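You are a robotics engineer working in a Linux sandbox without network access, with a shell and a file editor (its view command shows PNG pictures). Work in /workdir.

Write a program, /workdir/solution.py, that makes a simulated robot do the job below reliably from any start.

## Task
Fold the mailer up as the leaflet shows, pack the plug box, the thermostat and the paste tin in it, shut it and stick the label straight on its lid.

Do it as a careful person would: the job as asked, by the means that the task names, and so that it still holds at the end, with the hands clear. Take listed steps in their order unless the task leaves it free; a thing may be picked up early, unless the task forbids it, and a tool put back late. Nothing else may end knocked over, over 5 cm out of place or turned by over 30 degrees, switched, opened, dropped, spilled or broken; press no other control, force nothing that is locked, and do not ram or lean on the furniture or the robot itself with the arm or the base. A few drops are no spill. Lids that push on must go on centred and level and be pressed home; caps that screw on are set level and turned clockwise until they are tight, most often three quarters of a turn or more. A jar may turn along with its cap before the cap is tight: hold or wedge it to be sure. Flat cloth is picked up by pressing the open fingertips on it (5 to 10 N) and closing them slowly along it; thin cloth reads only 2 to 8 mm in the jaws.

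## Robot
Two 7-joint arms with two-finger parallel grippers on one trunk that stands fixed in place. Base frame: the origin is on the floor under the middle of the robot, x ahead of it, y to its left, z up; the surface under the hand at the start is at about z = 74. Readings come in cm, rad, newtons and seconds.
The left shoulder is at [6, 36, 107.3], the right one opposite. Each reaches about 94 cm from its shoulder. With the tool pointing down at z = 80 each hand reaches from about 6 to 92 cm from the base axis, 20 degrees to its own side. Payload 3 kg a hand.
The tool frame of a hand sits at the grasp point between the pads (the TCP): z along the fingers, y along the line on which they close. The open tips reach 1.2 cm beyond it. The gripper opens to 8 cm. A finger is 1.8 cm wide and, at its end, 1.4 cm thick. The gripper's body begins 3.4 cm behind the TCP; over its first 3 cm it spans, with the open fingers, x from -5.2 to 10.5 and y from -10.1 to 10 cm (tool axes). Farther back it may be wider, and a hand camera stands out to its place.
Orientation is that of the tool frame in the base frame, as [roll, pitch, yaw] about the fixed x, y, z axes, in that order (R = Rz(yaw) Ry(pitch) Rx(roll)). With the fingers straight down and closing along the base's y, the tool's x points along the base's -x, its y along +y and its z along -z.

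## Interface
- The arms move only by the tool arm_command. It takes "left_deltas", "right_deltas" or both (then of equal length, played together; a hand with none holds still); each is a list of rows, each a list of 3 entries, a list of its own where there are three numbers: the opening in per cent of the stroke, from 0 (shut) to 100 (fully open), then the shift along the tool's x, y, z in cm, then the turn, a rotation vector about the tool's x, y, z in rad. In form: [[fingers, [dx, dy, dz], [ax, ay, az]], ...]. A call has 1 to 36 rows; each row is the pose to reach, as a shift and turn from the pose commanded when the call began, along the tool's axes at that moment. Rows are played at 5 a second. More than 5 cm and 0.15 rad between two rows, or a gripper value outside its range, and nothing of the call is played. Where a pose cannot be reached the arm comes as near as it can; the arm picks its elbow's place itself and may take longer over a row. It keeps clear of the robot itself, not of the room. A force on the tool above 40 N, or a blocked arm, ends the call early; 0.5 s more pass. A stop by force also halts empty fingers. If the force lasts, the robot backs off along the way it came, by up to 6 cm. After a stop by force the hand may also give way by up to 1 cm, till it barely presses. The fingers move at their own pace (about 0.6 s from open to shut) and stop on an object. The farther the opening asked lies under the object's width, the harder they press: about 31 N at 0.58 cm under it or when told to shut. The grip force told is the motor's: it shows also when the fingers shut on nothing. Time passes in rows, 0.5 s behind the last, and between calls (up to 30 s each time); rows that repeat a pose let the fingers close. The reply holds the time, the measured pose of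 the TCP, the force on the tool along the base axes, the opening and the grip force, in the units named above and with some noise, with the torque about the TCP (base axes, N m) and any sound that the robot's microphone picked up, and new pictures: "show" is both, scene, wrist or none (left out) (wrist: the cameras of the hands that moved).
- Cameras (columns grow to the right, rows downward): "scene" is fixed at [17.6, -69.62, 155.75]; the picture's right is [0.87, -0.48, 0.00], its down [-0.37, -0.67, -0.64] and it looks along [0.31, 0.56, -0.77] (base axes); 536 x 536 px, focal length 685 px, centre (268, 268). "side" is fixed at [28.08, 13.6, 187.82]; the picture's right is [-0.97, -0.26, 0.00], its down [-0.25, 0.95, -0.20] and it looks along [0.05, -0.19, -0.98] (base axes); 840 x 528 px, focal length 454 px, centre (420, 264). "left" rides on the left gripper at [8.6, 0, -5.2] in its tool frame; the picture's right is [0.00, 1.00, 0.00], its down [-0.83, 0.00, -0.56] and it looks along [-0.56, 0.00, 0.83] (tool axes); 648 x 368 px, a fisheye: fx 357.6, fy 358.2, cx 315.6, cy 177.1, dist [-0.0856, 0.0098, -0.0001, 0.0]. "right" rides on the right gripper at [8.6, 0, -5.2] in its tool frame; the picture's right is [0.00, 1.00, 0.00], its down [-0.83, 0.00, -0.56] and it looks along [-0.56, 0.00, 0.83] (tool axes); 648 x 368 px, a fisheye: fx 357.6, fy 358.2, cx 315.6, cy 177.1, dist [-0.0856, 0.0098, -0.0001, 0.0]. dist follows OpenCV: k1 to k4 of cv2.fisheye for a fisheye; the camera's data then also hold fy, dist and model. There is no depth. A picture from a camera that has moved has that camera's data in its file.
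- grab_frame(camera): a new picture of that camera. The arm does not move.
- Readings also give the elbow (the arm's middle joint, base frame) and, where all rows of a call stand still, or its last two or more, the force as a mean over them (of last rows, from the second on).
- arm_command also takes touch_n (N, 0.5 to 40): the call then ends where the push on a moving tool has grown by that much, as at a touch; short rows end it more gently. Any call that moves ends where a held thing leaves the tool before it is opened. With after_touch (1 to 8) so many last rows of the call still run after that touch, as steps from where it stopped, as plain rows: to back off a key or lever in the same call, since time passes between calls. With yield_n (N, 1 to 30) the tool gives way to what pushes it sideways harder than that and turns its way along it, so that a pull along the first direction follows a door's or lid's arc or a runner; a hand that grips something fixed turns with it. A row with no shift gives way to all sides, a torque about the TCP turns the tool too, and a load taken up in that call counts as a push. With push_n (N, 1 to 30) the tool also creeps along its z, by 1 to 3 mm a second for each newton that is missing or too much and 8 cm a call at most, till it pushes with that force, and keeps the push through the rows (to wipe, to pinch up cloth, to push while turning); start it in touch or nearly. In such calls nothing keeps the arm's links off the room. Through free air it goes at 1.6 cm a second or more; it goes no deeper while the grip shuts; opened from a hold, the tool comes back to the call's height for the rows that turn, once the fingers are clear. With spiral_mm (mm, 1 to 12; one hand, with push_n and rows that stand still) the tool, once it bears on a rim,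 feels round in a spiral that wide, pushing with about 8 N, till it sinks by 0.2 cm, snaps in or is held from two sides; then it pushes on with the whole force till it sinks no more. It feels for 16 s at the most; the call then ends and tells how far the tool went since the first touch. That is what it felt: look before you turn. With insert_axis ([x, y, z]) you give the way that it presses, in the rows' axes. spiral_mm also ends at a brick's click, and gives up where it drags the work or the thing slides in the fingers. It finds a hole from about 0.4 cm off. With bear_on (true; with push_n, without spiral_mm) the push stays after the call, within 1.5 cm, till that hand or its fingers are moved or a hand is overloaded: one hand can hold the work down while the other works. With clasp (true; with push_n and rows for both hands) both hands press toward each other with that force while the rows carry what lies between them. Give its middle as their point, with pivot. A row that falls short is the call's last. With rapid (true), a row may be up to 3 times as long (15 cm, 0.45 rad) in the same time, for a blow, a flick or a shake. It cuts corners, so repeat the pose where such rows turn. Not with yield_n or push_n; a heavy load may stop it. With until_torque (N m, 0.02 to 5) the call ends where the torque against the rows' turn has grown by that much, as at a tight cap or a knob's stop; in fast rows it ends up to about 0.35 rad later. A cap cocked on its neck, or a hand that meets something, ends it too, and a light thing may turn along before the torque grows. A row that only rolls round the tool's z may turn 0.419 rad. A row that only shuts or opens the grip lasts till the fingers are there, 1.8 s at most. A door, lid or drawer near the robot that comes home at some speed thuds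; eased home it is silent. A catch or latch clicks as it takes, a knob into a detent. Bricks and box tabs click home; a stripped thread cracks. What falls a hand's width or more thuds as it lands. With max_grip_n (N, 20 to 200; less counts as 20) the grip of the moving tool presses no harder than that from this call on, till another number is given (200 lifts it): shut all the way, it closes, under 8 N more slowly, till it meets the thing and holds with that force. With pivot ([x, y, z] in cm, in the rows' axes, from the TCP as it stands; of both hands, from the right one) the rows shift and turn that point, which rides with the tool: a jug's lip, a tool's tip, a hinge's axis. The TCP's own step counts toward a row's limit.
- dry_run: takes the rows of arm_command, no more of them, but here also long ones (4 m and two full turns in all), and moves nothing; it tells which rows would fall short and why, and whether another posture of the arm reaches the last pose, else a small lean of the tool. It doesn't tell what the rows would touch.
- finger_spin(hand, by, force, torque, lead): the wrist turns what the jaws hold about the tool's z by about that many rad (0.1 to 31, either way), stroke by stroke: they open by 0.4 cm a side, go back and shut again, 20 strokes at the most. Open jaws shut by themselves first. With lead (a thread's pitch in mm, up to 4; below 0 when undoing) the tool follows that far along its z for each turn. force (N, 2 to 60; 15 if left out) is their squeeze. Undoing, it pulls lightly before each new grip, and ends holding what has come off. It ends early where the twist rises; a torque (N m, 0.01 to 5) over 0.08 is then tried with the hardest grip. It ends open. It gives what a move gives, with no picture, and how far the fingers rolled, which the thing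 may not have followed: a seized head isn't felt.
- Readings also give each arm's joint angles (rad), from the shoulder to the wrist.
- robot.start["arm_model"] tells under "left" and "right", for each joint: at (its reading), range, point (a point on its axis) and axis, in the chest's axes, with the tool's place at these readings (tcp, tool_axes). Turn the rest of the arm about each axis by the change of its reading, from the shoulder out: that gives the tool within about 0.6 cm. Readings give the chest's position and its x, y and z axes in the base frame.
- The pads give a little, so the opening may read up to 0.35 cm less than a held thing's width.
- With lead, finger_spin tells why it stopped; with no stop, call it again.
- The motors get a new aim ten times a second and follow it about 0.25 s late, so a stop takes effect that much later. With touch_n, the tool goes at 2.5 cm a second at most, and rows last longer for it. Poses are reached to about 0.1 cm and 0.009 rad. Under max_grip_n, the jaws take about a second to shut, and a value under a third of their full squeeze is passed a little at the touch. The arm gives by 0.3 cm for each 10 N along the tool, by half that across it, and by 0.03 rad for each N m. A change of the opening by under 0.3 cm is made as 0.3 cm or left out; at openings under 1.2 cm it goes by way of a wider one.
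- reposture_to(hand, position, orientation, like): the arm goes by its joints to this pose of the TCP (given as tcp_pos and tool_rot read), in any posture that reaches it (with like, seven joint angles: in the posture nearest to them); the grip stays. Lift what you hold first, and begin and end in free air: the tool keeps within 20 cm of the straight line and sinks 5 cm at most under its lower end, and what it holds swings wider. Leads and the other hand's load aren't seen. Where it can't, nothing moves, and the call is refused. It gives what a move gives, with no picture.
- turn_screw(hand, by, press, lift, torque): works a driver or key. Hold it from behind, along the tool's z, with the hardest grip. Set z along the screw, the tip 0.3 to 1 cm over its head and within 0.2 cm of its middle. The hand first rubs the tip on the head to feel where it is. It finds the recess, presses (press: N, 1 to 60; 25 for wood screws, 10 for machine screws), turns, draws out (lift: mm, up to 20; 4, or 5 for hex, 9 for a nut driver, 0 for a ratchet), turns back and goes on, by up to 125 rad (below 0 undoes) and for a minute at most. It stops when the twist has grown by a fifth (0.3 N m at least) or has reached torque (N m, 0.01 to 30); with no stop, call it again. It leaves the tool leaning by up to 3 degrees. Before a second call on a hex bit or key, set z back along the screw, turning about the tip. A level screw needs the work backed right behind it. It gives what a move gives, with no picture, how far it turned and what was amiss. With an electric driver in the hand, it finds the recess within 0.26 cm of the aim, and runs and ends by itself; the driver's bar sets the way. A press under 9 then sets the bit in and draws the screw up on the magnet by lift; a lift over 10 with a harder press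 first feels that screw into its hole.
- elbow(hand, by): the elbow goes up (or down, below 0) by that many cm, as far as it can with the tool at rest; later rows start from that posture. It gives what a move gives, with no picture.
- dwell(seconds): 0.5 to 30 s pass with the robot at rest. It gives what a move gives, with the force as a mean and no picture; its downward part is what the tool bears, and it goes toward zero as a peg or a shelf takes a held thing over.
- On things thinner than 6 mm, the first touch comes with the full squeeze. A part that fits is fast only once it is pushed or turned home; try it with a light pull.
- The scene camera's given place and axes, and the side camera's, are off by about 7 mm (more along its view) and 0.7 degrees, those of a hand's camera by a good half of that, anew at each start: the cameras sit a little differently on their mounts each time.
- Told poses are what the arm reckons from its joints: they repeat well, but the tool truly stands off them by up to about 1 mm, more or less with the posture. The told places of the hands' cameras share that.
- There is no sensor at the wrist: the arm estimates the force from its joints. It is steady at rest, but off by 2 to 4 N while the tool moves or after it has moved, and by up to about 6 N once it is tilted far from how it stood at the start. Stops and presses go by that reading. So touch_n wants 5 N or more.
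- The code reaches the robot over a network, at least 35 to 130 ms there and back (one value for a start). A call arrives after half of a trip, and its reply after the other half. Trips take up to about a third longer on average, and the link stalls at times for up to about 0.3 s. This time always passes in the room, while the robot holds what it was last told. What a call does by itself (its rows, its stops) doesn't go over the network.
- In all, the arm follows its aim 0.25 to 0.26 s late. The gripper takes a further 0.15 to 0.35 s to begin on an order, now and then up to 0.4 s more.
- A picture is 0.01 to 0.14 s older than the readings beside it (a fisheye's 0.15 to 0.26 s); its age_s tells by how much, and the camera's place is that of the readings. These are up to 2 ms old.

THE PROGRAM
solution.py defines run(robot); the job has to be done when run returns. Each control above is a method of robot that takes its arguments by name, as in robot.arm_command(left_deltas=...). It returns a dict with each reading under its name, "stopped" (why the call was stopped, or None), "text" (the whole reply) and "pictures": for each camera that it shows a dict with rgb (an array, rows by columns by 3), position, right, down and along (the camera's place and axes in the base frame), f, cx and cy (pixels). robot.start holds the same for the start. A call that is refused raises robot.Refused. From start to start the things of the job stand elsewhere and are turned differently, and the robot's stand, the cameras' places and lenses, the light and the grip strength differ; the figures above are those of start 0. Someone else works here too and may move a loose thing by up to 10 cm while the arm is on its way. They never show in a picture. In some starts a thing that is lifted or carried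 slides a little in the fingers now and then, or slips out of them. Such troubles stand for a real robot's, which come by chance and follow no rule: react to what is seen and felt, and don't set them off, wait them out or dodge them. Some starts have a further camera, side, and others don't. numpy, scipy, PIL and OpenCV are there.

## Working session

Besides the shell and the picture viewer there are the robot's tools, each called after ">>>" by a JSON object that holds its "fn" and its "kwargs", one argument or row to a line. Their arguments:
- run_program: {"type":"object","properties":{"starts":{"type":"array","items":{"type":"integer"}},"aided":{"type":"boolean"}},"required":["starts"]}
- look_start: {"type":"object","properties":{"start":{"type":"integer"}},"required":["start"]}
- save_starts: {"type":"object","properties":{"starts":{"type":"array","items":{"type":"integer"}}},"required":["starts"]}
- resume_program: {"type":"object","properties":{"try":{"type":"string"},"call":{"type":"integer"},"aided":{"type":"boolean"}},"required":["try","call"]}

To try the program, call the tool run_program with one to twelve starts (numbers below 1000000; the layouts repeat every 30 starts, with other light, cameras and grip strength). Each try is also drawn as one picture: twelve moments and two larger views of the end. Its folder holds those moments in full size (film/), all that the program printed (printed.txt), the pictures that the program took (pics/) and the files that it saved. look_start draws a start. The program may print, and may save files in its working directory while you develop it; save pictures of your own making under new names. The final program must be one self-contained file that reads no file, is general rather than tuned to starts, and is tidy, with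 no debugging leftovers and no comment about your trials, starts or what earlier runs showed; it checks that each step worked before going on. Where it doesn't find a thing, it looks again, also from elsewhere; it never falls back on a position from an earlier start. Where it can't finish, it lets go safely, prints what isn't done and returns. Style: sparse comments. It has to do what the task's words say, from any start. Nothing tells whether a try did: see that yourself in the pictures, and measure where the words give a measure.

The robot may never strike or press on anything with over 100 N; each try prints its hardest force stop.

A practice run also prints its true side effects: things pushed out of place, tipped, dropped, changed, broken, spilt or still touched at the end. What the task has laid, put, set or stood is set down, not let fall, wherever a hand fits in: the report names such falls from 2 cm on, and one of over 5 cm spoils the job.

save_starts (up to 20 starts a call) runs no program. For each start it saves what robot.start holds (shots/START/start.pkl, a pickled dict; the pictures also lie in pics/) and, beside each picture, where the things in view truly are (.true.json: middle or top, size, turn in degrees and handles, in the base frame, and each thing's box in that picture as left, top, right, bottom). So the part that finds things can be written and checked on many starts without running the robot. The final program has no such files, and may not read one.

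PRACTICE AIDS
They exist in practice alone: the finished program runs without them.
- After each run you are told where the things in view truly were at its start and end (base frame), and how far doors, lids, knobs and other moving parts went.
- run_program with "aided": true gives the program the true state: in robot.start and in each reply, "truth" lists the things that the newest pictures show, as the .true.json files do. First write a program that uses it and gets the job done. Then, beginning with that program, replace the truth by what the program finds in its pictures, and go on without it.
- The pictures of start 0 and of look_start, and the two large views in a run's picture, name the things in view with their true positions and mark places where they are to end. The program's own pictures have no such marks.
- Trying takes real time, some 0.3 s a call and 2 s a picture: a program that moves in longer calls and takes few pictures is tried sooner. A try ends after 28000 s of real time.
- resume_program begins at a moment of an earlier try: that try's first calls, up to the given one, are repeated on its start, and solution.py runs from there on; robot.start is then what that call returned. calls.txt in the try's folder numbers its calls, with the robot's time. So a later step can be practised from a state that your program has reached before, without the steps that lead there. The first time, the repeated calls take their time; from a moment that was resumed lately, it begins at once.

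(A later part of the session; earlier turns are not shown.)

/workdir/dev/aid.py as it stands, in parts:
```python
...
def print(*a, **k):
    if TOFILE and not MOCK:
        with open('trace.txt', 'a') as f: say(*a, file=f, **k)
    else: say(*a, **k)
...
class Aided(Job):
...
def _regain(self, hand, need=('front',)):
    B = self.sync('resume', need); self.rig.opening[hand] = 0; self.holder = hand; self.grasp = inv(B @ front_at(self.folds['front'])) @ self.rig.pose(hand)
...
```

>>> {"fn": "run_program", "kwargs": {
  "starts": [59,60,61,62,63,64,65,66],
  "aided": true
}}

```text
start 59: the program crashed; ended at 284 s after 158 calls; force stops 0; side effects: none; picture: runs/116_start59/film.png
truly, at the start (base frame, cm): mailer middle [50.0, 12.4, 74.1], turned -78.0 degrees; plug box middle [49.0, 54.1, 74.9], turned -129.0 degrees; mailer inside top [50.4, 12.5, 74.3], turned -78.0 degrees; thermostat middle [64.3, 46.4, 76.2], turned 93.0 degrees; paste tin middle [65.4, 38.0, 75.2], turned 115.0 degrees; label middle [69.4, -13.7, 81.5], turned -125.0 degrees; mailer left inner wall middle [45.8, 31.7, 74.1], turned to 0.0 degrees (shut 90.0, open 0.0); mailer right back ear middle [61.6, 2.9, 74.1], turned to 0.0 degrees (shut 90.0, open 0.0); mailer right outer wall middle [52.7, 0.1, 74.1], turned to 0.0 degrees (shut 90.0, open 0.0); mailer right wall top middle [53.5, -3.4, 74.1], turned to 0.0 degrees (shut 90.0, open 0.0); mailer left wall top middle [46.5, 28.2, 74.1], turned to 0.0 degrees (shut 90.0, open 0.0); mailer right inner wall middle [54.2, -6.9, 74.1], turned to 0.0 degrees (shut 90.0, open 0.0); mailer back wall middle [59.2, 14.4, 74.1], turned to -0.0 degrees (shut 90.0, open 0.0); mailer right lid wing middle [70.6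, 6.0, 74.1], turned to 0.0 degrees (shut 90.0, open 0.0); mailer left outer wall middle [47.3, 24.7, 74.1], turned to 0.0 degrees (shut 90.0, open 0.0); mailer right front ear middle [43.4, -1.1, 74.1], turned to -0.0 degrees (shut 90.0, open 0.0)
truly, at the end (base frame, cm): mailer middle [54.0, 22.8, 74.2], turned -89.0 degrees; plug box middle [49.3, 66.5, 74.9], turned -169.0 degrees; mailer inside top [54.4, 22.8, 74.3], turned -89.0 degrees; thermostat middle [62.1, 67.7, 76.2], turned 76.0 degrees; paste tin middle [66.2, 66.1, 75.2], turned 143.0 degrees; label middle [69.4, -13.7, 81.5], turned -125.0 degrees; mailer right front ear middle [45.8, 10.9, 76.1], turned to 0.0 degrees (shut 90.0, open 0.0); mailer front wall middle [45.4, 22.6, 76.2], turned to 39.8 degrees (shut 90.0, open 0.0); mailer right outer wall middle [54.3, 10.2, 74.2], turned to 0.1 degrees (shut 90.0, open 0.0); mailer right wall top middle [54.4, 6.6, 74.2], turned to 0.3 degrees (shut 90.0, open 0.0); mailer right inner wall middle [54.5, 3.1, 74.2], turned to -0.0 degrees (shut 90.0, open 0.0); mailer left front ear middle [45.2, 34.4, 76.1], turned to 0.0 degrees (shut 90.0, open 0.0); mailer right back ear middle [63.6, 11.3, 74.2], turned to 0.1 degrees (shut 90.0, open 0.0); mailer back wall middle [63.5, 23.0, 74.2], turned to -0.0 degrees (shut 90.0, open 0.0); mailer left outer wall middle [53.8, 35.4, 74.2], turned to 0.0 degrees (shut 90.0, open 0.0); mailer left wall top middle [53.7, 39.0, 74.2], turned to -0.0 degrees (shut 90.0, open 0.0)
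truly, parts that move: mailer left inner wall turns from 90 (shut) to 0 (open) degrees: 0 at the start, 0 to 0 on the way, -0 at the end; mailer right back ear turns from 90 (shut) to 0 (open) degrees: 0 at the start, 0 to 0.1 on the way, 0.1 at the end; mailer right outer wall turns from 90 (shut) to 0 (open) degrees: 0 at the start, -0.1 to 0.2 on the way, 0.1 at the end; mailer right wall top turns from 90 (shut) to 0 (open) degrees: 0 at the start, 0 to 0.3 on the way, 0.3 at the end; mailer left wall top turns from 90 (shut) to 0 (open) degrees: 0 at the start, 0 to 0 on the way, -0 at the end; mailer right inner wall turns from 90 (shut) to 0 (open) degrees: 0 at the start, 0 to 0 on the way, -0 at the end; mailer back wall turns from 90 (shut) to 0 (open) degrees: -0 at the start, -0 to 1.7 on the way, -0 at the end; mailer right lid wing turns from 90 (shut) to 0 (open) degrees: 0 at the start, 0 to 0 on the way, 0 at the end
Traceback (most recent call last):
  File "solution.py", line 2212, in run
    J.survey(); J.fold_up(); J.fill(); J.shut(); J.stick()
                ~~~~~~~~~^^
  File "solution.py", line 1961, in fold_up
    self.take_up()
    ~~~~~~~~~~~~^^
  File "solution.py", line 1956, in take_up
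    self.regain()
    ~~~~~~~~~~~^^
TypeError: _regain() missing 1 required positional argument: 'hand'

start 60: the program crashed; ended at 631 s after 355 calls; force stops 2, the hardest at 40 N; side effects: order box right back ear is still touched; picture: runs/116_start60/film.png
truly, at the start (base frame, cm): mailer middle [50.2, -6.7, 74.1], turned 32.0 degrees; plug box middle [36.8, 36.4, 74.9], turned -70.0 degrees; mailer inside top [50.0, -6.3, 74.3], turned 32.0 degrees; thermostat middle [53.7, 36.0, 76.2], turned 71.0 degrees; paste tin middle [61.8, 37.8, 75.2], turned -117.0 degrees; label middle [39.9, -37.1, 81.5], turned -61.0 degrees; mailer back wall middle [45.2, 1.3, 74.1], turned to -0.0 degrees (shut 90.0, open 0.0); mailer front wall middle [55.2, -14.6, 74.1], turned to 0.0 degrees (shut 90.0, open 0.0); mailer left outer wall middle [39.5, -13.3, 74.1], turned to 0.0 degrees (shut 90.0, open 0.0); mailer left back ear middle [35.3, -5.0, 74.1], turned to 0.0 degrees (shut 90.0, open 0.0); mailer left front ear middle [45.1, -20.7, 74.1], turned to -0.0 degrees (shut 90.0, open 0.0); mailer left wall top middle [36.5, -15.2, 74.1], turned to 0.0 degrees (shut 90.0, open 0.0); mailer right outer wall middle [60.9, 0.0, 74.1], turned to 0.0 degrees (shut 90.0, open 0.0); mailer right back ear middle [55.2, 7.4, 74.1], turned to 0.0 degrees (shut 90.0, open 0.0); mailer right front ear middle [65.1, -8.3, 74.1], turned to -0.0 degrees (shut 90.0, open 0.0); mailer left inner wall middle [33.5, -17.1, 74.1], turned to 0.0 degrees (shut 90.0, open 0.0)
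truly, at the end (base frame, cm): mailer middle [45.1, 11.0, 75.0], turned -90.0 degrees; plug box middle [41.9, 54.7, 74.9], turned 0.0 degrees; mailer inside top [45.5, 11.0, 75.1], turned -90.0 degrees; thermostat middle [53.9, 54.9, 76.2], turned 71.0 degrees; paste tin middle [62.0, 54.7, 75.2], turned -117.0 degrees; label middle [39.9, -37.1, 81.5], turned -61.0 degrees; mailer right back ear middle [54.5, -0.7, 76.3], turned to 4.5 degrees (shut 90.0, open 0.0); mailer left front ear middle [40.8, 20.5, 77.8], turned to 83.5 degrees (shut 90.0, open 0.0); mailer right outer wall middle [45.2, -1.6, 76.1], turned to 0.0 degrees (shut 90.0, open 0.0); mailer right lid wing middle [63.9, 0.5, 76.2], turned to 0.3 degrees (shut 90.0, open 0.0); mailer right wall top middle [45.2, -5.2, 76.4], turned to 0.3 degrees (shut 90.0, open 0.0); mailer front wall middle [38.2, 11.2, 78.1], turned to 76.1 degrees (shut 90.0, open 0.0); mailer back wall middle [54.6, 11.0, 75.0], turned to 0.8 degrees (shut 90.0, open 0.0); mailer right inner wall middle [45.3, -8.7, 76.7], turned to -0.0 degrees (shut 90.0, open 0.0); mailer right front ear middle [40.9, 2.0, 79.4], turned to 83.3 degrees (shut 90.0, open 0.0); mailer left outer wall middle [45.1, 23.4, 75.2], turned to 23.0 degrees (shut 90.0, open 0.0)
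truly, parts that move: mailer back wall turns from 90 (shut) to 0 (open) degrees: -0 at the start, -0.1 to 1.1 on the way, 0.8 at the end; mailer front wall turns from 90 (shut) to 0 (open) degrees: 0 at the start, 0 to 135.5 on the way, 76.1 at the end; mailer left outer wall turns from 90 (shut) to 0 (open) degrees: 0 at the start, 0 to 58.4 on the way, 23 at the end; mailer left back ear turns from 90 (shut) to 0 (open) degrees: 0 at the start, 0 to 140.7 on the way, 81 at the end; mailer left front ear turns from 90 (shut) to 0 (open) degrees: -0 at the start, -2.3 to 143.9 on the way, 83.5 at the end; mailer left wall top turns from 90 (shut) to 0 (open) degrees: 0 at the start, 0 to 8 on the way, 1.2 at the end; mailer right outer wall turns from 90 (shut) to 0 (open) degrees: 0 at the start, 0 to 1 on the way, 0 at the end; mailer right back ear turns from 90 (shut) to 0 (open) degrees: 0 at the start, 0 to 4.6 on the way, 4.5 at the end
Traceback (most recent call last):
  File "solution.py", line 1319, in fold
    step(hand)
    ~~~~^^^^^^
  File "solution.py", line 1700, in fold_back_ear
    way = self.scoop_up(hand, map(ear_scoop, span(23, 140, 6)), 7)
  File "solution.py", line 1695, in scoop_up
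    rig.go(self.holder, [down], step=0.6)
    ~~~~~~^^^^^^^^^^^^^^^^^^^^^^^^^^^^^^^
  File "solution.py", line 471, in go
    self.play({hand: self.rows(hand, way, step, angle)}, **options)
    ~~~~~~~~~^^^^^^^^^^^^^^^^^^^^^^^^^^^^^^^^^^^^^^^^^^^^^^^^^^^^^^
  File "solution.py", line 2068, in _heard
    try: return _play(self, *a, **k)
                ~~~~~^^^^^^^^^^^^^^^
  File "solution.py", line 444, in play
    raise Slipped(stop)
<run_path>.Slipped: stopped in row 4 (left hand): the held thing left the tool

During handling of the above exception, another exception occurred:

Traceback (most recent call last):
  File "solution.py", line 2212, in run
    J.survey(); J.fold_up(); J.fill(); J.shut(); J.stick()
                ~~~~~~~~~^^
  File "solution.py", line 1969, in fold_up
    self.fold(self.fold_back_ear, hand, hand + ' back ear', 55)
    ~~~~~~~~~^^^^^^^^^^^^^^^^^^^^^^^^^^^^^^^^^^^^^^^^^^^^^^^^^^
  File "solution.py", line 1321, in fold
    self.regain()
    ~~~~~~~~~~~^^
TypeError: _regain() missing 1 required positional argument: 'hand'

start 61: the program crashed; ended at 350 s after 197 calls; force stops 2, the hardest at 40 N; side effects: none; picture: runs/116_start61/film.png
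truly, at the start (base frame, cm): mailer middle [48.1, 6.6, 74.1], turned -126.0 degrees; plug box middle [42.7, 36.2, 74.9], turned -67.0 degrees; mailer inside top [48.4, 6.3, 74.3], turned -126.0 degrees; thermostat middle [59.2, 41.5, 76.2], turned -114.0 degrees; paste tin middle [65.4, 30.3, 75.2], turned -70.0 degrees; label middle [48.5, -37.0, 81.5], turned -78.0 degrees; mailer tuck flap middle [70.5, -9.5, 74.1], turned to -0.0 degrees (shut 90.0, open 0.0); mailer right lid wing middle [57.1, -13.0, 74.1], turned to 0.0 degrees (shut 90.0, open 0.0); mailer lid middle [63.3, -4.3, 74.1], turned to -0.0 degrees (shut 90.0, open 0.0); mailer right back ear middle [48.8, -8.4, 74.1], turned to 0.0 degrees (shut 90.0, open 0.0); mailer back wall middle [55.8, 1.1, 74.1], turned to -0.0 degrees (shut 90.0, open 0.0); mailer left lid wing middle [69.5, 4.3, 74.1], turned to 0.0 degrees (shut 90.0, open 0.0); mailer left front ear middle [47.4, 21.5, 74.1], turned to -0.0 degrees (shut 90.0, open 0.0); label feeder middle [51.0, -36.5, 77.7], turned -78.0 degrees; mailer left inner wall middle [59.6, 22.6, 74.1], turned to 0.0 degrees (shut 90.0, open 0.0); mailer left wall top middle [57.6, 19.7, 74.1], turned to 0.0 degrees (shut 90.0, open 0.0)
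truly, at the end (base frame, cm): mailer middle [50.2, 9.2, 74.2], turned -90.0 degrees; plug box middle [43.0, 54.9, 74.9], turned 0.0 degrees; mailer inside top [50.6, 9.2, 74.3], turned -90.0 degrees; thermostat middle [60.2, 53.7, 76.3], turned -128.0 degrees; paste tin middle [65.2, 41.5, 75.2], turned -70.0 degrees; label middle [48.5, -37.0, 81.5], turned -78.0 degrees; mailer right front ear middle [43.5, -2.6, 77.2], turned to -1.0 degrees (shut 90.0, open 0.0); mailer front wall middle [43.5, 9.2, 77.3], turned to 80.8 degrees (shut 90.0, open 0.0); mailer left inner wall middle [50.1, 28.9, 74.2], turned to -0.1 degrees (shut 90.0, open 0.0); mailer left wall top middle [50.1, 25.4, 74.2], turned to 0.2 degrees (shut 90.0, open 0.0); mailer right outer wall middle [50.2, -3.4, 74.2], turned to 0.0 degrees (shut 90.0, open 0.0); mailer left outer wall middle [50.1, 21.8, 74.2], turned to -0.0 degrees (shut 90.0, open 0.0); mailer right wall top middle [50.2, -7.0, 74.2], turned to -0.1 degrees (shut 90.0, open 0.0); mailer left front ear middle [46.2, 18.4, 77.7], turned to 84.3 degrees (shut 90.0, open 0.0); mailer right inner wall middle [50.3, -10.5, 74.2], turned to -0.0 degrees (shut 90.0, open 0.0); mailer left back ear middle [59.4, 18.7, 76.9], turned to 80.8 degrees (shut 90.0, open 0.0)
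truly, parts that move: mailer tuck flap turns from 90 (shut) to 0 (open) degrees: -0 at the start, -0 to -0 on the way, -0 at the end; mailer right lid wing turns from 90 (shut) to 0 (open) degrees: 0 at the start, 0 to 0.1 on the way, 0.1 at the end; mailer lid turns from 90 (shut) to 0 (open) degrees: -0 at the start, -0 to -0 on the way, 0 at the end; mailer right back ear turns from 90 (shut) to 0 (open) degrees: 0 at the start, 0 to 0.2 on the way, 0.2 at the end; mailer back wall turns from 90 (shut) to 0 (open) degrees: -0 at the start, -0.1 to 1.8 on the way, -0 at the end; mailer left lid wing turns from 90 (shut) to 0 (open) degrees: 0 at the start, 0 to 0.8 on the way, 0.8 at the end; mailer left front ear turns from 90 (shut) to 0 (open) degrees: -0 at the start, -4.1 to 145.1 on the way, 84.3 at the end; mailer left inner wall turns from 90 (shut) to 0 (open) degrees: 0 at the start, -0.1 to 0 on the way, -0.1 at the end
Traceback (most recent call last):
  File "solution.py", line 1319, in fold
    step(hand)
    ~~~~^^^^^^
  File "solution.py", line 1708, in lift_side
    way = self.scoop_up(hand, map(side_scoop, span(9.5, 65, 5)), 4.5)
  File "solution.py", line 1692, in scoop_up
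    rig.go(self.holder, [shift(0, 0, height) @ self.front_pose(84)], step=1)
    ~~~~~~^^^^^^^^^^^^^^^^^^^^^^^^^^^^^^^^^^^^^^^^^^^^^^^^^^^^^^^^^^^^^^^^^^
  File "solution.py", line 471, in go
    self.play({hand: self.rows(hand, way, step, angle)}, **options)
    ~~~~~~~~~^^^^^^^^^^^^^^^^^^^^^^^^^^^^^^^^^^^^^^^^^^^^^^^^^^^^^^
  File "solution.py", line 2068, in _heard
    try: return _play(self, *a, **k)
                ~~~~~^^^^^^^^^^^^^^^
  File "solution.py", line 444, in play
    raise Slipped(stop)
<run_path>.Slipped: stopped in row 2 (right hand): the held thing left the tool

During handling of the above exception, another exception occurred:

Traceback (most recent call last):
  File "solution.py", line 2212, in run
    J.survey(); J.fold_up(); J.fill(); J.shut(); J.stick()
                ~~~~~~~~~^^
  File "solution.py", line 1970, in fold_up
    self.fold(self.lift_side, hand, hand + ' outer', 10)
    ~~~~~~~~~^^^^^^^^^^^^^^^^^^^^^^^^^^^^^^^^^^^^^^^^^^^
  File "solution.py", line 1321, in fold
    self.regain()
    ~~~~~~~~~~~^^
TypeError: _regain() missing 1 required positional argument: 'hand'

start 62: the program crashed; ended at 348 s after 203 calls; force stops 0; side effects: none; picture: runs/116_start62/film.png
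truly, at the start (base frame, cm): mailer middle [62.6, 11.7, 74.1], turned 85.0 degrees; plug box middle [47.5, 53.0, 74.9], turned -22.0 degrees; mailer inside top [62.2, 11.7, 74.3], turned 85.0 degrees; thermostat middle [52.0, 32.0, 76.2], turned -85.0 degrees; paste tin middle [42.0, 33.6, 75.2], turned -35.0 degrees; label middle [47.5, -23.5, 81.5], turned -109.0 degrees; mailer left back ear middle [52.4, 0.7, 74.1], turned to 0.0 degrees (shut 90.0, open 0.0); label feeder middle [49.9, -24.4, 77.7], turned -109.0 degrees; mailer left lid wing middle [43.1, 2.6, 74.1], turned to 0.0 degrees (shut 90.0, open 0.0); mailer left inner wall middle [61.0, -8.0, 74.1], turned to 0.0 degrees (shut 90.0, open 0.0); mailer left wall top middle [61.3, -4.5, 74.1], turned to 0.0 degrees (shut 90.0, open 0.0); mailer left outer wall middle [61.6, -0.9, 74.1], turned to 0.0 degrees (shut 90.0, open 0.0); mailer right inner wall middle [64.2, 31.3, 74.1], turned to 0.0 degrees (shut 90.0, open 0.0); mailer back wall middle [53.2, 12.4, 74.1], turned to -0.0 degrees (shut 90.0, open 0.0); mailer lid middle [44.0, 13.2, 74.1], turned to -0.0 degrees (shut 90.0, open 0.0); mailer right back ear middle [54.3, 24.1, 74.1], turned to 0.0 degrees (shut 90.0, open 0.0)
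truly, at the end (base frame, cm): mailer middle [49.9, 22.6, 74.2], turned -87.0 degrees; plug box middle [47.3, 63.7, 74.9], turned -4.0 degrees; mailer inside top [50.3, 22.6, 74.3], turned -87.0 degrees; thermostat middle [61.8, 65.2, 76.2], turned 2.0 degrees; paste tin middle [57.3, 65.2, 75.2], turned -34.0 degrees; label middle [47.5, -23.5, 81.5], turned -109.0 degrees; mailer right front ear middle [42.0, 10.4, 76.1], turned to 0.0 degrees (shut 90.0, open 0.0); mailer front wall middle [41.2, 22.1, 76.2], turned to 38.8 degrees (shut 90.0, open 0.0); mailer right outer wall middle [50.6, 10.0, 74.2], turned to -0.0 degrees (shut 90.0, open 0.0); mailer right wall top middle [50.8, 6.4, 74.2], turned to 0.3 degrees (shut 90.0, open 0.0); mailer left front ear middle [40.6, 33.8, 76.1], turned to 0.0 degrees (shut 90.0, open 0.0); mailer right inner wall middle [51.0, 2.9, 74.2], turned to 0.0 degrees (shut 90.0, open 0.0); mailer right back ear middle [59.8, 11.4, 74.2], turned to 0.3 degrees (shut 90.0, open 0.0); mailer back wall middle [59.3, 23.1, 74.2], turned to -0.0 degrees (shut 90.0, open 0.0); mailer left outer wall middle [49.1, 35.2, 74.2], turned to 0.0 degrees (shut 90.0, open 0.0); mailer left wall top middle [48.9, 38.8, 74.2], turned to 0.2 degrees (shut 90.0, open 0.0)
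truly, parts that move: mailer left back ear turns from 90 (shut) to 0 (open) degrees: 0 at the start, 0 to 0.1 on the way, 0.1 at the end; mailer left lid wing turns from 90 (shut) to 0 (open) degrees: 0 at the start, 0 to 0.3 on the way, 0.1 at the end; mailer left inner wall turns from 90 (shut) to 0 (open) degrees: 0 at the start, 0 to 0 on the way, -0 at the end; mailer left wall top turns from 90 (shut) to 0 (open) degrees: 0 at the start, 0 to 0.3 on the way, 0.2 at the end; mailer left outer wall turns from 90 (shut) to 0 (open) degrees: 0 at the start, 0 to 0.3 on the way, 0 at the end; mailer right inner wall turns from 90 (shut) to 0 (open) degrees: 0 at the start, 0 to 0 on the way, 0 at the end; mailer back wall turns from 90 (shut) to 0 (open) degrees: -0 at the start, -0 to 1.6 on the way, -0 at the end; mailer lid turns from 90 (shut) to 0 (open) degrees: -0 at the start, -0 to -0 on the way, 0 at the end
Traceback (most recent call last):
  File "solution.py", line 2212, in run
    J.survey(); J.fold_up(); J.fill(); J.shut(); J.stick()
                ~~~~~~~~~^^
  File "solution.py", line 1961, in fold_up
    self.take_up()
    ~~~~~~~~~~~~^^
  File "solution.py", line 1956, in take_up
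    self.regain()
    ~~~~~~~~~~~^^
TypeError: _regain() missing 1 required positional argument: 'hand'

start 63: the program crashed; ended at 406 s after 235 calls; force stops 1, the hardest at 40 N; side effects: none; picture: runs/116_start63/film.png
truly, at the start (base frame, cm): mailer middle [52.7, 0.6, 74.1], turned 9.0 degrees; plug box middle [54.4, 43.4, 74.9], turned -24.0 degrees; mailer inside top [52.7, 1.0, 74.3], turned 9.0 degrees; thermostat middle [61.4, 26.4, 76.2], turned 38.0 degrees; paste tin middle [41.7, 37.3, 75.2], turned -172.0 degrees; label middle [47.3, -29.1, 81.5], turned -81.0 degrees; mailer tuck flap middle [48.5, 27.8, 74.2], turned to -0.0 degrees (shut 90.0, open 0.0); mailer lid middle [49.9, 19.1, 74.2], turned to 0.0 degrees (shut 90.0, open 0.0); mailer right lid wing middle [60.4, 20.8, 74.2], turned to 0.0 degrees (shut 90.0, open 0.0); mailer left lid wing middle [39.4, 17.5, 74.2], turned to 0.0 degrees (shut 90.0, open 0.0); mailer right front ear middle [65.8, -6.7, 74.1], turned to -0.0 degrees (shut 90.0, open 0.0); mailer back wall middle [51.3, 10.0, 74.1], turned to 0.0 degrees (shut 90.0, open 0.0); mailer front wall middle [54.2, -8.6, 74.1], turned to 0.0 degrees (shut 90.0, open 0.0); mailer right back ear middle [62.9, 11.6, 74.1], turned to 0.0 degrees (shut 90.0, open 0.0); mailer left back ear middle [39.7, 8.0, 74.1], turned to 0.0 degrees (shut 90.0, open 0.0); label feeder middle [49.9, -28.6, 77.7], turned -81.0 degrees
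truly, at the end (base frame, cm): mailer middle [44.9, 15.7, 74.1], turned -90.0 degrees; plug box middle [54.1, 59.9, 74.9], turned 0.0 degrees; mailer inside top [45.3, 15.7, 74.3], turned -90.0 degrees; thermostat middle [63.2, 59.8, 76.2], turned 1.0 degrees; paste tin middle [42.0, 59.8, 75.2], turned -172.0 degrees; label middle [47.3, -29.1, 81.5], turned -81.0 degrees; mailer right front ear middle [38.3, 3.9, 77.2], turned to 0.0 degrees (shut 90.0, open 0.0); mailer left back ear middle [54.1, 27.5, 74.2], turned to 1.0 degrees (shut 90.0, open 0.0); mailer front wall middle [38.2, 15.6, 77.3], turned to 78.9 degrees (shut 90.0, open 0.0); mailer left wall top middle [44.8, 31.9, 74.2], turned to 0.2 degrees (shut 90.0, open 0.0); mailer left outer wall middle [44.8, 28.3, 74.2], turned to 0.2 degrees (shut 90.0, open 0.0); mailer left lid wing middle [63.6, 26.4, 74.2], turned to 1.1 degrees (shut 90.0, open 0.0); mailer left inner wall middle [44.8, 35.4, 74.2], turned to 0.2 degrees (shut 90.0, open 0.0); mailer right outer wall middle [45.0, 3.1, 74.2], turned to 0.5 degrees (shut 90.0, open 0.0); mailer left front ear middle [40.8, 25.0, 77.7], turned to 82.2 degrees (shut 90.0, open 0.0); mailer right wall top middle [45.0, -0.5, 74.2], turned to -0.2 degrees (shut 90.0, open 0.0)
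truly, parts that move: mailer tuck flap turns from 90 (shut) to 0 (open) degrees: -0 at the start, -0 to 0.1 on the way, 0.1 at the end; mailer lid turns from 90 (shut) to 0 (open) degrees: 0 at the start, 0 to 0 on the way, 0 at the end; mailer right lid wing turns from 90 (shut) to 0 (open) degrees: 0 at the start, 0 to 0.1 on the way, 0.1 at the end; mailer left lid wing turns from 90 (shut) to 0 (open) degrees: 0 at the start, 0 to 1.2 on the way, 1.1 at the end; mailer right front ear turns from 90 (shut) to 0 (open) degrees: -0 at the start, -0 to -0 on the way, 0 at the end; mailer back wall turns from 90 (shut) to 0 (open) degrees: 0 at the start, -0.1 to 2.1 on the way, -0 at the end; mailer front wall turns from 90 (shut) to 0 (open) degrees: 0 at the start, 0 to 133.9 on the way, 78.9 at the end; mailer right back ear turns from 90 (shut) to 0 (open) degrees: 0 at the start, 0 to 0.2 on the way, 0.2 at the end
Traceback (most recent call last):
  File "solution.py", line 1319, in fold
    step(hand)
    ~~~~^^^^^^
  File "solution.py", line 1700, in fold_back_ear
    way = self.scoop_up(hand, map(ear_scoop, span(23, 140, 6)), 7)
  File "solution.py", line 1692, in scoop_up
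    rig.go(self.holder, [shift(0, 0, height) @ self.front_pose(84)], step=1)
    ~~~~~~^^^^^^^^^^^^^^^^^^^^^^^^^^^^^^^^^^^^^^^^^^^^^^^^^^^^^^^^^^^^^^^^^^
  File "solution.py", line 471, in go
    self.play({hand: self.rows(hand, way, step, angle)}, **options)
    ~~~~~~~~~^^^^^^^^^^^^^^^^^^^^^^^^^^^^^^^^^^^^^^^^^^^^^^^^^^^^^^
  File "solution.py", line 2068, in _heard
    try: return _play(self, *a, **k)
                ~~~~~^^^^^^^^^^^^^^^
  File "solution.py", line 444, in play
    raise Slipped(stop)
<run_path>.Slipped: stopped in row 5 (right hand): the held thing left the tool

During handling of the above exception, another exception occurred:

Traceback (most recent call last):
  File "solution.py", line 2212, in run
    J.survey(); J.fold_up(); J.fill(); J.shut(); J.stick()
                ~~~~~~~~~^^
  File "solution.py", line 1969, in fold_up
    self.fold(self.fold_back_ear, hand, hand + ' back ear', 55)
    ~~~~~~~~~^^^^^^^^^^^^^^^^^^^^^^^^^^^^^^^^^^^^^^^^^^^^^^^^^^
  File "solution.py", line 1321, in fold
    self.regain()
    ~~~~~~~~~~~^^
TypeError: _regain() missing 1 required positional argument: 'hand'

start 64: the program crashed; ended at 234 s after 132 calls; force stops 0; side effects: none; picture: runs/116_start64/film.png
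truly, at the start (base frame, cm): mailer middle [44.1, -4.6, 74.1], turned -106.0 degrees; plug box middle [44.7, 38.0, 74.9], turned 103.0 degrees; mailer inside top [44.5, -4.8, 74.3], turned -106.0 degrees; thermostat middle [64.5, 21.7, 76.2], turned 6.0 degrees; paste tin middle [64.5, 36.7, 75.2], turned 150.0 degrees; label middle [61.1, -30.7, 81.5], turned -75.0 degrees; label feeder middle [63.6, -30.0, 77.7], turned -75.0 degrees; mailer right lid wing middle [59.1, -20.1, 74.1], turned to 0.0 degrees (shut 90.0, open 0.0); mailer lid middle [62.0, -9.9, 74.1], turned to -0.0 degrees (shut 90.0, open 0.0); mailer tuck flap middle [70.5, -12.4, 74.1], turned to -0.0 degrees (shut 90.0, open 0.0); mailer right back ear middle [49.7, -18.5, 74.1], turned to 0.0 degrees (shut 90.0, open 0.0); mailer back wall middle [53.2, -7.3, 74.1], turned to -0.0 degrees (shut 90.0, open 0.0); leaflet middle [86.8, -3.5, 87.3], turned -87.0 degrees; mailer left lid wing middle [65.1, 0.3, 74.1], turned to 0.0 degrees (shut 90.0, open 0.0); mailer right outer wall middle [40.6, -16.7, 74.1], turned to 0.0 degrees (shut 90.0, open 0.0); mailer left inner wall middle [49.7, 14.3, 74.1], turned to 0.0 degrees (shut 90.0, open 0.0)
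truly, at the end (base frame, cm): mailer middle [46.3, 6.5, 74.2], turned -88.0 degrees; plug box middle [45.2, 54.8, 74.9], turned 179.0 degrees; mailer inside top [46.7, 6.5, 74.3], turned -88.0 degrees; thermostat middle [63.0, 27.5, 76.2], turned 4.0 degrees; paste tin middle [64.5, 36.7, 75.2], turned 150.0 degrees; label middle [61.1, -30.7, 81.5], turned -75.0 degrees; mailer front wall middle [37.7, 6.3, 76.2], turned to 39.6 degrees (shut 90.0, open 0.0); mailer right front ear middle [38.1, -5.5, 76.1], turned to 0.0 degrees (shut 90.0, open 0.0); mailer right outer wall middle [46.7, -6.1, 74.2], turned to 0.0 degrees (shut 90.0, open 0.0); mailer right wall top middle [46.8, -9.7, 74.2], turned to -0.0 degrees (shut 90.0, open 0.0); mailer left front ear middle [37.4, 18.0, 76.1], turned to 0.0 degrees (shut 90.0, open 0.0); mailer right inner wall middle [46.9, -13.2, 74.2], turned to -0.0 degrees (shut 90.0, open 0.0); mailer right back ear middle [55.9, -5.0, 74.2], turned to 0.2 degrees (shut 90.0, open 0.0); mailer back wall middle [55.7, 6.8, 74.1], turned to 0.0 degrees (shut 90.0, open 0.0); mailer left outer wall middle [45.9, 19.1, 74.2], turned to 0.0 degrees (shut 90.0, open 0.0); mailer left wall top middle [45.8, 22.7, 74.2], turned to 0.3 degrees (shut 90.0, open 0.0)
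truly, parts that move: mailer right lid wing turns from 90 (shut) to 0 (open) degrees: 0 at the start, 0 to 0 on the way, 0 at the end; mailer lid turns from 90 (shut) to 0 (open) degrees: -0 at the start, -0 to -0 on the way, -0 at the end; mailer tuck flap turns from 90 (shut) to 0 (open) degrees: -0 at the start, -0 to -0 on the way, -0 at the end; mailer right back ear turns from 90 (shut) to 0 (open) degrees: 0 at the start, -0.1 to 0.2 on the way, 0.2 at the end; mailer back wall turns from 90 (shut) to 0 (open) degrees: -0 at the start, -0 to 1.6 on the way, 0 at the end; mailer left lid wing turns from 90 (shut) to 0 (open) degrees: 0 at the start, 0 to 0 on the way, 0 at the end; mailer right outer wall turns from 90 (shut) to 0 (open) degrees: 0 at the start, -0.1 to 0.5 on the way, 0 at the end; mailer left inner wall turns from 90 (shut) to 0 (open) degrees: 0 at the start, 0 to 0 on the way, -0 at the end
Traceback (most recent call last):
  File "solution.py", line 2212, in run
    J.survey(); J.fold_up(); J.fill(); J.shut(); J.stick()
                ~~~~~~~~~^^
  File "solution.py", line 1961, in fold_up
    self.take_up()
    ~~~~~~~~~~~~^^
  File "solution.py", line 1956, in take_up
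    self.regain()
    ~~~~~~~~~~~^^
TypeError: _regain() missing 1 required positional argument: 'hand'

start 65: the program crashed; ended at 346 s after 194 calls; force stops 1, the hardest at 40 N; side effects: none; picture: runs/116_start65/film.png
truly, at the start (base frame, cm): mailer middle [62.8, 1.8, 74.1], turned -36.0 degrees; plug box middle [55.5, 39.1, 74.9], turned -107.0 degrees; mailer inside top [63.0, 2.1, 74.3], turned -36.0 degrees; thermostat middle [76.9, 44.9, 76.2], turned 88.0 degrees; paste tin middle [66.9, 41.3, 75.2], turned 62.0 degrees; label middle [63.1, -23.9, 81.5], turned -103.0 degrees; label feeder middle [65.7, -24.5, 77.7], turned -103.0 degrees; mailer right front ear middle [66.8, -12.6, 74.1], turned to -0.0 degrees (shut 90.0, open 0.0); mailer front wall middle [57.3, -5.8, 74.1], turned to 0.0 degrees (shut 90.0, open 0.0); mailer right outer wall middle [73.0, -5.6, 74.1], turned to 0.0 degrees (shut 90.0, open 0.0); mailer right wall top middle [75.9, -7.7, 74.1], turned to 0.0 degrees (shut 90.0, open 0.0); mailer right inner wall middle [78.7, -9.7, 74.1], turned to 0.0 degrees (shut 90.0, open 0.0); mailer left inner wall middle [46.8, 13.4, 74.1], turned to 0.0 degrees (shut 90.0, open 0.0); mailer left wall top middle [49.6, 11.3, 74.1], turned to 0.0 degrees (shut 90.0, open 0.0); mailer right back ear middle [77.7, 2.4, 74.1], turned to 0.0 degrees (shut 90.0, open 0.0); mailer left back ear middle [58.7, 16.2, 74.1], turned to 0.0 degrees (shut 90.0, open 0.0)
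truly, at the end (base frame, cm): mailer middle [54.8, 20.0, 74.2], turned -89.0 degrees; plug box middle [66.3, 59.8, 74.9], turned 180.0 degrees; mailer inside top [55.2, 20.0, 74.3], turned -89.0 degrees; thermostat middle [76.9, 44.9, 76.2], turned 88.0 degrees; paste tin middle [73.5, 54.4, 75.2], turned 62.0 degrees; label middle [63.1, -23.9, 81.5], turned -103.0 degrees; mailer left back ear middle [63.9, 31.9, 74.2], turned to 1.1 degrees (shut 90.0, open 0.0); mailer right front ear middle [47.8, 8.2, 77.1], turned to -1.3 degrees (shut 90.0, open 0.0); mailer front wall middle [47.7, 19.9, 77.2], turned to 73.5 degrees (shut 90.0, open 0.0); mailer left wall top middle [54.6, 36.2, 74.2], turned to 0.7 degrees (shut 90.0, open 0.0); mailer left outer wall middle [54.6, 32.6, 74.2], turned to 0.6 degrees (shut 90.0, open 0.0); mailer left inner wall middle [54.5, 39.7, 74.3], turned to 0.6 degrees (shut 90.0, open 0.0); mailer left lid wing middle [73.3, 30.9, 74.2], turned to 1.1 degrees (shut 90.0, open 0.0); mailer left front ear middle [50.2, 29.3, 77.9], turned to 83.2 degrees (shut 90.0, open 0.0); mailer right outer wall middle [54.9, 7.4, 74.2], turned to 0.5 degrees (shut 90.0, open 0.0); mailer back wall middle [64.2, 20.1, 74.2], turned to 0.0 degrees (shut 90.0, open 0.0)
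truly, parts that move: mailer right front ear turns from 90 (shut) to 0 (open) degrees: -0 at the start, -1.5 to -0 on the way, -1.3 at the end; mailer front wall turns from 90 (shut) to 0 (open) degrees: 0 at the start, 0 to 135 on the way, 73.5 at the end; mailer right outer wall turns from 90 (shut) to 0 (open) degrees: 0 at the start, 0 to 0.5 on the way, 0.5 at the end; mailer right wall top turns from 90 (shut) to 0 (open) degrees: 0 at the start, 0 to 0.1 on the way, 0 at the end; mailer right inner wall turns from 90 (shut) to 0 (open) degrees: 0 at the start, 0 to 0 on the way, -0 at the end; mailer left inner wall turns from 90 (shut) to 0 (open) degrees: 0 at the start, 0 to 0.6 on the way, 0.6 at the end; mailer left wall top turns from 90 (shut) to 0 (open) degrees: 0 at the start, 0 to 0.7 on the way, 0.7 at the end; mailer right back ear turns from 90 (shut) to 0 (open) degrees: 0 at the start, 0 to 0.4 on the way, 0.4 at the end
Traceback (most recent call last):
  File "solution.py", line 1319, in fold
    step(hand)
    ~~~~^^^^^^
  File "solution.py", line 1700, in fold_back_ear
    way = self.scoop_up(hand, map(ear_scoop, span(23, 140, 6)), 7)
  File "solution.py", line 1692, in scoop_up
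    rig.go(self.holder, [shift(0, 0, height) @ self.front_pose(84)], step=1)
    ~~~~~~^^^^^^^^^^^^^^^^^^^^^^^^^^^^^^^^^^^^^^^^^^^^^^^^^^^^^^^^^^^^^^^^^^
  File "solution.py", line 471, in go
    self.play({hand: self.rows(hand, way, step, angle)}, **options)
    ~~~~~~~~~^^^^^^^^^^^^^^^^^^^^^^^^^^^^^^^^^^^^^^^^^^^^^^^^^^^^^^
  File "solution.py", line 2068, in _heard
    try: return _play(self, *a, **k)
                ~~~~~^^^^^^^^^^^^^^^
  File "solution.py", line 444, in play
    raise Slipped(stop)
<run_path>.Slipped: stopped in row 7 (right hand): the held thing left the tool

During handling of the above exception, another exception occurred:

Traceback (most recent call last):
  File "solution.py", line 2212, in run
    J.survey(); J.fold_up(); J.fill(); J.shut(); J.stick()
                ~~~~~~~~~^^
  File "solution.py", line 1969, in fold_up
    self.fold(self.fold_back_ear, hand, hand + ' back ear', 55)
    ~~~~~~~~~^^^^^^^^^^^^^^^^^^^^^^^^^^^^^^^^^^^^^^^^^^^^^^^^^^
  File "solution.py", line 1321, in fold
    self.regain()
    ~~~~~~~~~~~^^
TypeError: _regain() missing 1 required positional argument: 'hand'

start 66: the program crashed; ended at 307 s after 177 calls; force stops 0; side effects: none; picture: runs/116_start66/film.png
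truly, at the start (base frame, cm): mailer middle [52.1, -1.3, 74.1], turned -69.0 degrees; plug box middle [51.3, 26.0, 74.9], turned 0.0 degrees; mailer inside top [52.5, -1.2, 74.3], turned -69.0 degrees; thermostat middle [57.8, 35.5, 76.2], turned 90.0 degrees; paste tin middle [71.4, 20.9, 75.2], turned 77.0 degrees; label middle [61.7, -37.2, 81.5], turned -96.0 degrees; mailer left inner wall middle [45.1, 17.1, 74.1], turned to 0.0 degrees (shut 90.0, open 0.0); mailer right wall top middle [57.9, -16.4, 74.1], turned to 0.0 degrees (shut 90.0, open 0.0); mailer right outer wall middle [56.6, -13.1, 74.1], turned to 0.0 degrees (shut 90.0, open 0.0); mailer right inner wall middle [59.1, -19.7, 74.1], turned to 0.0 degrees (shut 90.0, open 0.0); mailer left wall top middle [46.3, 13.8, 74.1], turned to 0.0 degrees (shut 90.0, open 0.0); mailer right front ear middle [47.6, -15.6, 74.1], turned to -0.0 degrees (shut 90.0, open 0.0); mailer right back ear middle [64.9, -9.0, 74.1], turned to 0.0 degrees (shut 90.0, open 0.0); mailer left back ear middle [56.6, 13.0, 74.1], turned to 0.0 degrees (shut 90.0, open 0.0); mailer left outer wall middle [47.6, 10.5, 74.1], turned to 0.0 degrees (shut 90.0, open 0.0); mailer front wall middle [43.3, -4.7, 74.1], turned to 0.0 degrees (shut 90.0, open 0.0)
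truly, at the end (base frame, cm): mailer middle [54.4, 6.7, 74.2], turned -88.0 degrees; plug box middle [50.2, 49.9, 74.9], turned 0.0 degrees; mailer inside top [54.8, 6.7, 74.3], turned -88.0 degrees; thermostat middle [60.1, 49.9, 76.2], turned 128.0 degrees; paste tin middle [71.2, 49.9, 75.2], turned 77.0 degrees; label middle [61.7, -37.2, 81.5], turned -96.0 degrees; mailer front wall middle [45.8, 6.5, 76.2], turned to 39.1 degrees (shut 90.0, open 0.0); mailer right front ear middle [46.2, -5.3, 76.1], turned to 0.0 degrees (shut 90.0, open 0.0); mailer right outer wall middle [54.8, -5.9, 74.2], turned to -0.0 degrees (shut 90.0, open 0.0); mailer right wall top middle [54.9, -9.4, 74.2], turned to 0.1 degrees (shut 90.0, open 0.0); mailer left front ear middle [45.5, 18.2, 76.1], turned to 0.0 degrees (shut 90.0, open 0.0); mailer right inner wall middle [55.0, -13.0, 74.2], turned to 0.0 degrees (shut 90.0, open 0.0); mailer right back ear middle [64.0, -4.7, 74.2], turned to 0.1 degrees (shut 90.0, open 0.0); mailer back wall middle [63.8, 7.0, 74.2], turned to 0.0 degrees (shut 90.0, open 0.0); mailer left outer wall middle [54.0, 19.3, 74.2], turned to 0.0 degrees (shut 90.0, open 0.0); mailer left wall top middle [53.9, 22.9, 74.2], turned to 0.0 degrees (shut 90.0, open 0.0)
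truly, parts that move: mailer left inner wall turns from 90 (shut) to 0 (open) degrees: 0 at the start, 0 to 0 on the way, 0 at the end; mailer right wall top turns from 90 (shut) to 0 (open) degrees: 0 at the start, 0 to 0.1 on the way, 0.1 at the end; mailer right outer wall turns from 90 (shut) to 0 (open) degrees: 0 at the start, -0.3 to 0.3 on the way, -0 at the end; mailer right inner wall turns from 90 (shut) to 0 (open) degrees: 0 at the start, 0 to 0 on the way, 0 at the end; mailer left wall top turns from 90 (shut) to 0 (open) degrees: 0 at the start, 0 to 0 on the way, 0 at the end; mailer right front ear turns from 90 (shut) to 0 (open) degrees: -0 at the start, -0 to -0 on the way, 0 at the end; mailer right back ear turns from 90 (shut) to 0 (open) degrees: 0 at the start, 0 to 0.1 on the way, 0.1 at the end; mailer left back ear turns from 90 (shut) to 0 (open) degrees: 0 at the start, 0 to 0.1 on the way, 0.1 at the end
Traceback (most recent call last):
  File "solution.py", line 2212, in run
    J.survey(); J.fold_up(); J.fill(); J.shut(); J.stick()
                ~~~~~~~~~^^
  File "solution.py", line 1961, in fold_up
    self.take_up()
    ~~~~~~~~~~~~^^
  File "solution.py", line 1956, in take_up
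    self.regain()
    ~~~~~~~~~~~^^
TypeError: _regain() missing 1 required positional argument: 'hand'
```

```bash
cd /workdir; python - <<'EOF'
import re
s = open('dev/aid.py').read()
s = re.sub(r"def _regain.*?Aided.regain = _regain\n", "", s, flags=re.S)
open('dev/aid.py', 'w').write(s)
EOF
for k in 59 62; do grep -E "DROP|missed|moved \[|STOP" runs/116_start$k/trace.txt | cut -c1-150; done; ./mk q3; python - <<'EOF'
import solution as S
print([k for k in vars(S.Aided) if k in vars(S.Job)])
EOF
```

```text
DROP plug box park carry 2 8 hand [-47.66   9.38   3.79] (array([-44.86,   8.71,   0.9 ]), 0)
STOP stopped in row 3 (left hand): the held thing left the tool make_room/park/carry
STOP stopped in row 7 (left hand): the held thing left the tool; the commanded pose is now the measured o make_room/park/carry
DROP paste tin park carry 9 11 hand [-53.12  27.15   7.78] (array([-49.11,  27.23,   1.2 ]), 0)
STOP stopped in row 10 (left hand): the held thing left the tool make_room/park/carry
DROP thermostat park carry 2 8 hand [-38.06  21.91   7.9 ] (array([-51.55,  23.57,   2.2 ]), 2)
STOP stopped in row 3 (left hand): the held thing left the tool make_room/park/carry
DROP slide 3 4
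STOP stopped in row 3 (right hand): the held thing left the tool fold_up/take_up/slide
DROP plug box park carry 3 5 hand [51.94 19.91  3.78] (array([50.47, 19.56,  0.9 ]), 0)
STOP stopped in row 4 (left hand): the held thing left the tool make_room/park/carry
DROP thermostat park carry 6 10 hand [45.82  5.08  4.63] (array([45.55,  7.41,  2.3 ]), 4)
DROP slide 3 6
STOP stopped in row 3 (right hand): the held thing left the tool fold_up/take_up/slide
['__module__', '__firstlineno__', '__init__', '__static_attributes__', '__doc__', 'locate', 'packed', 'raise_back']
```

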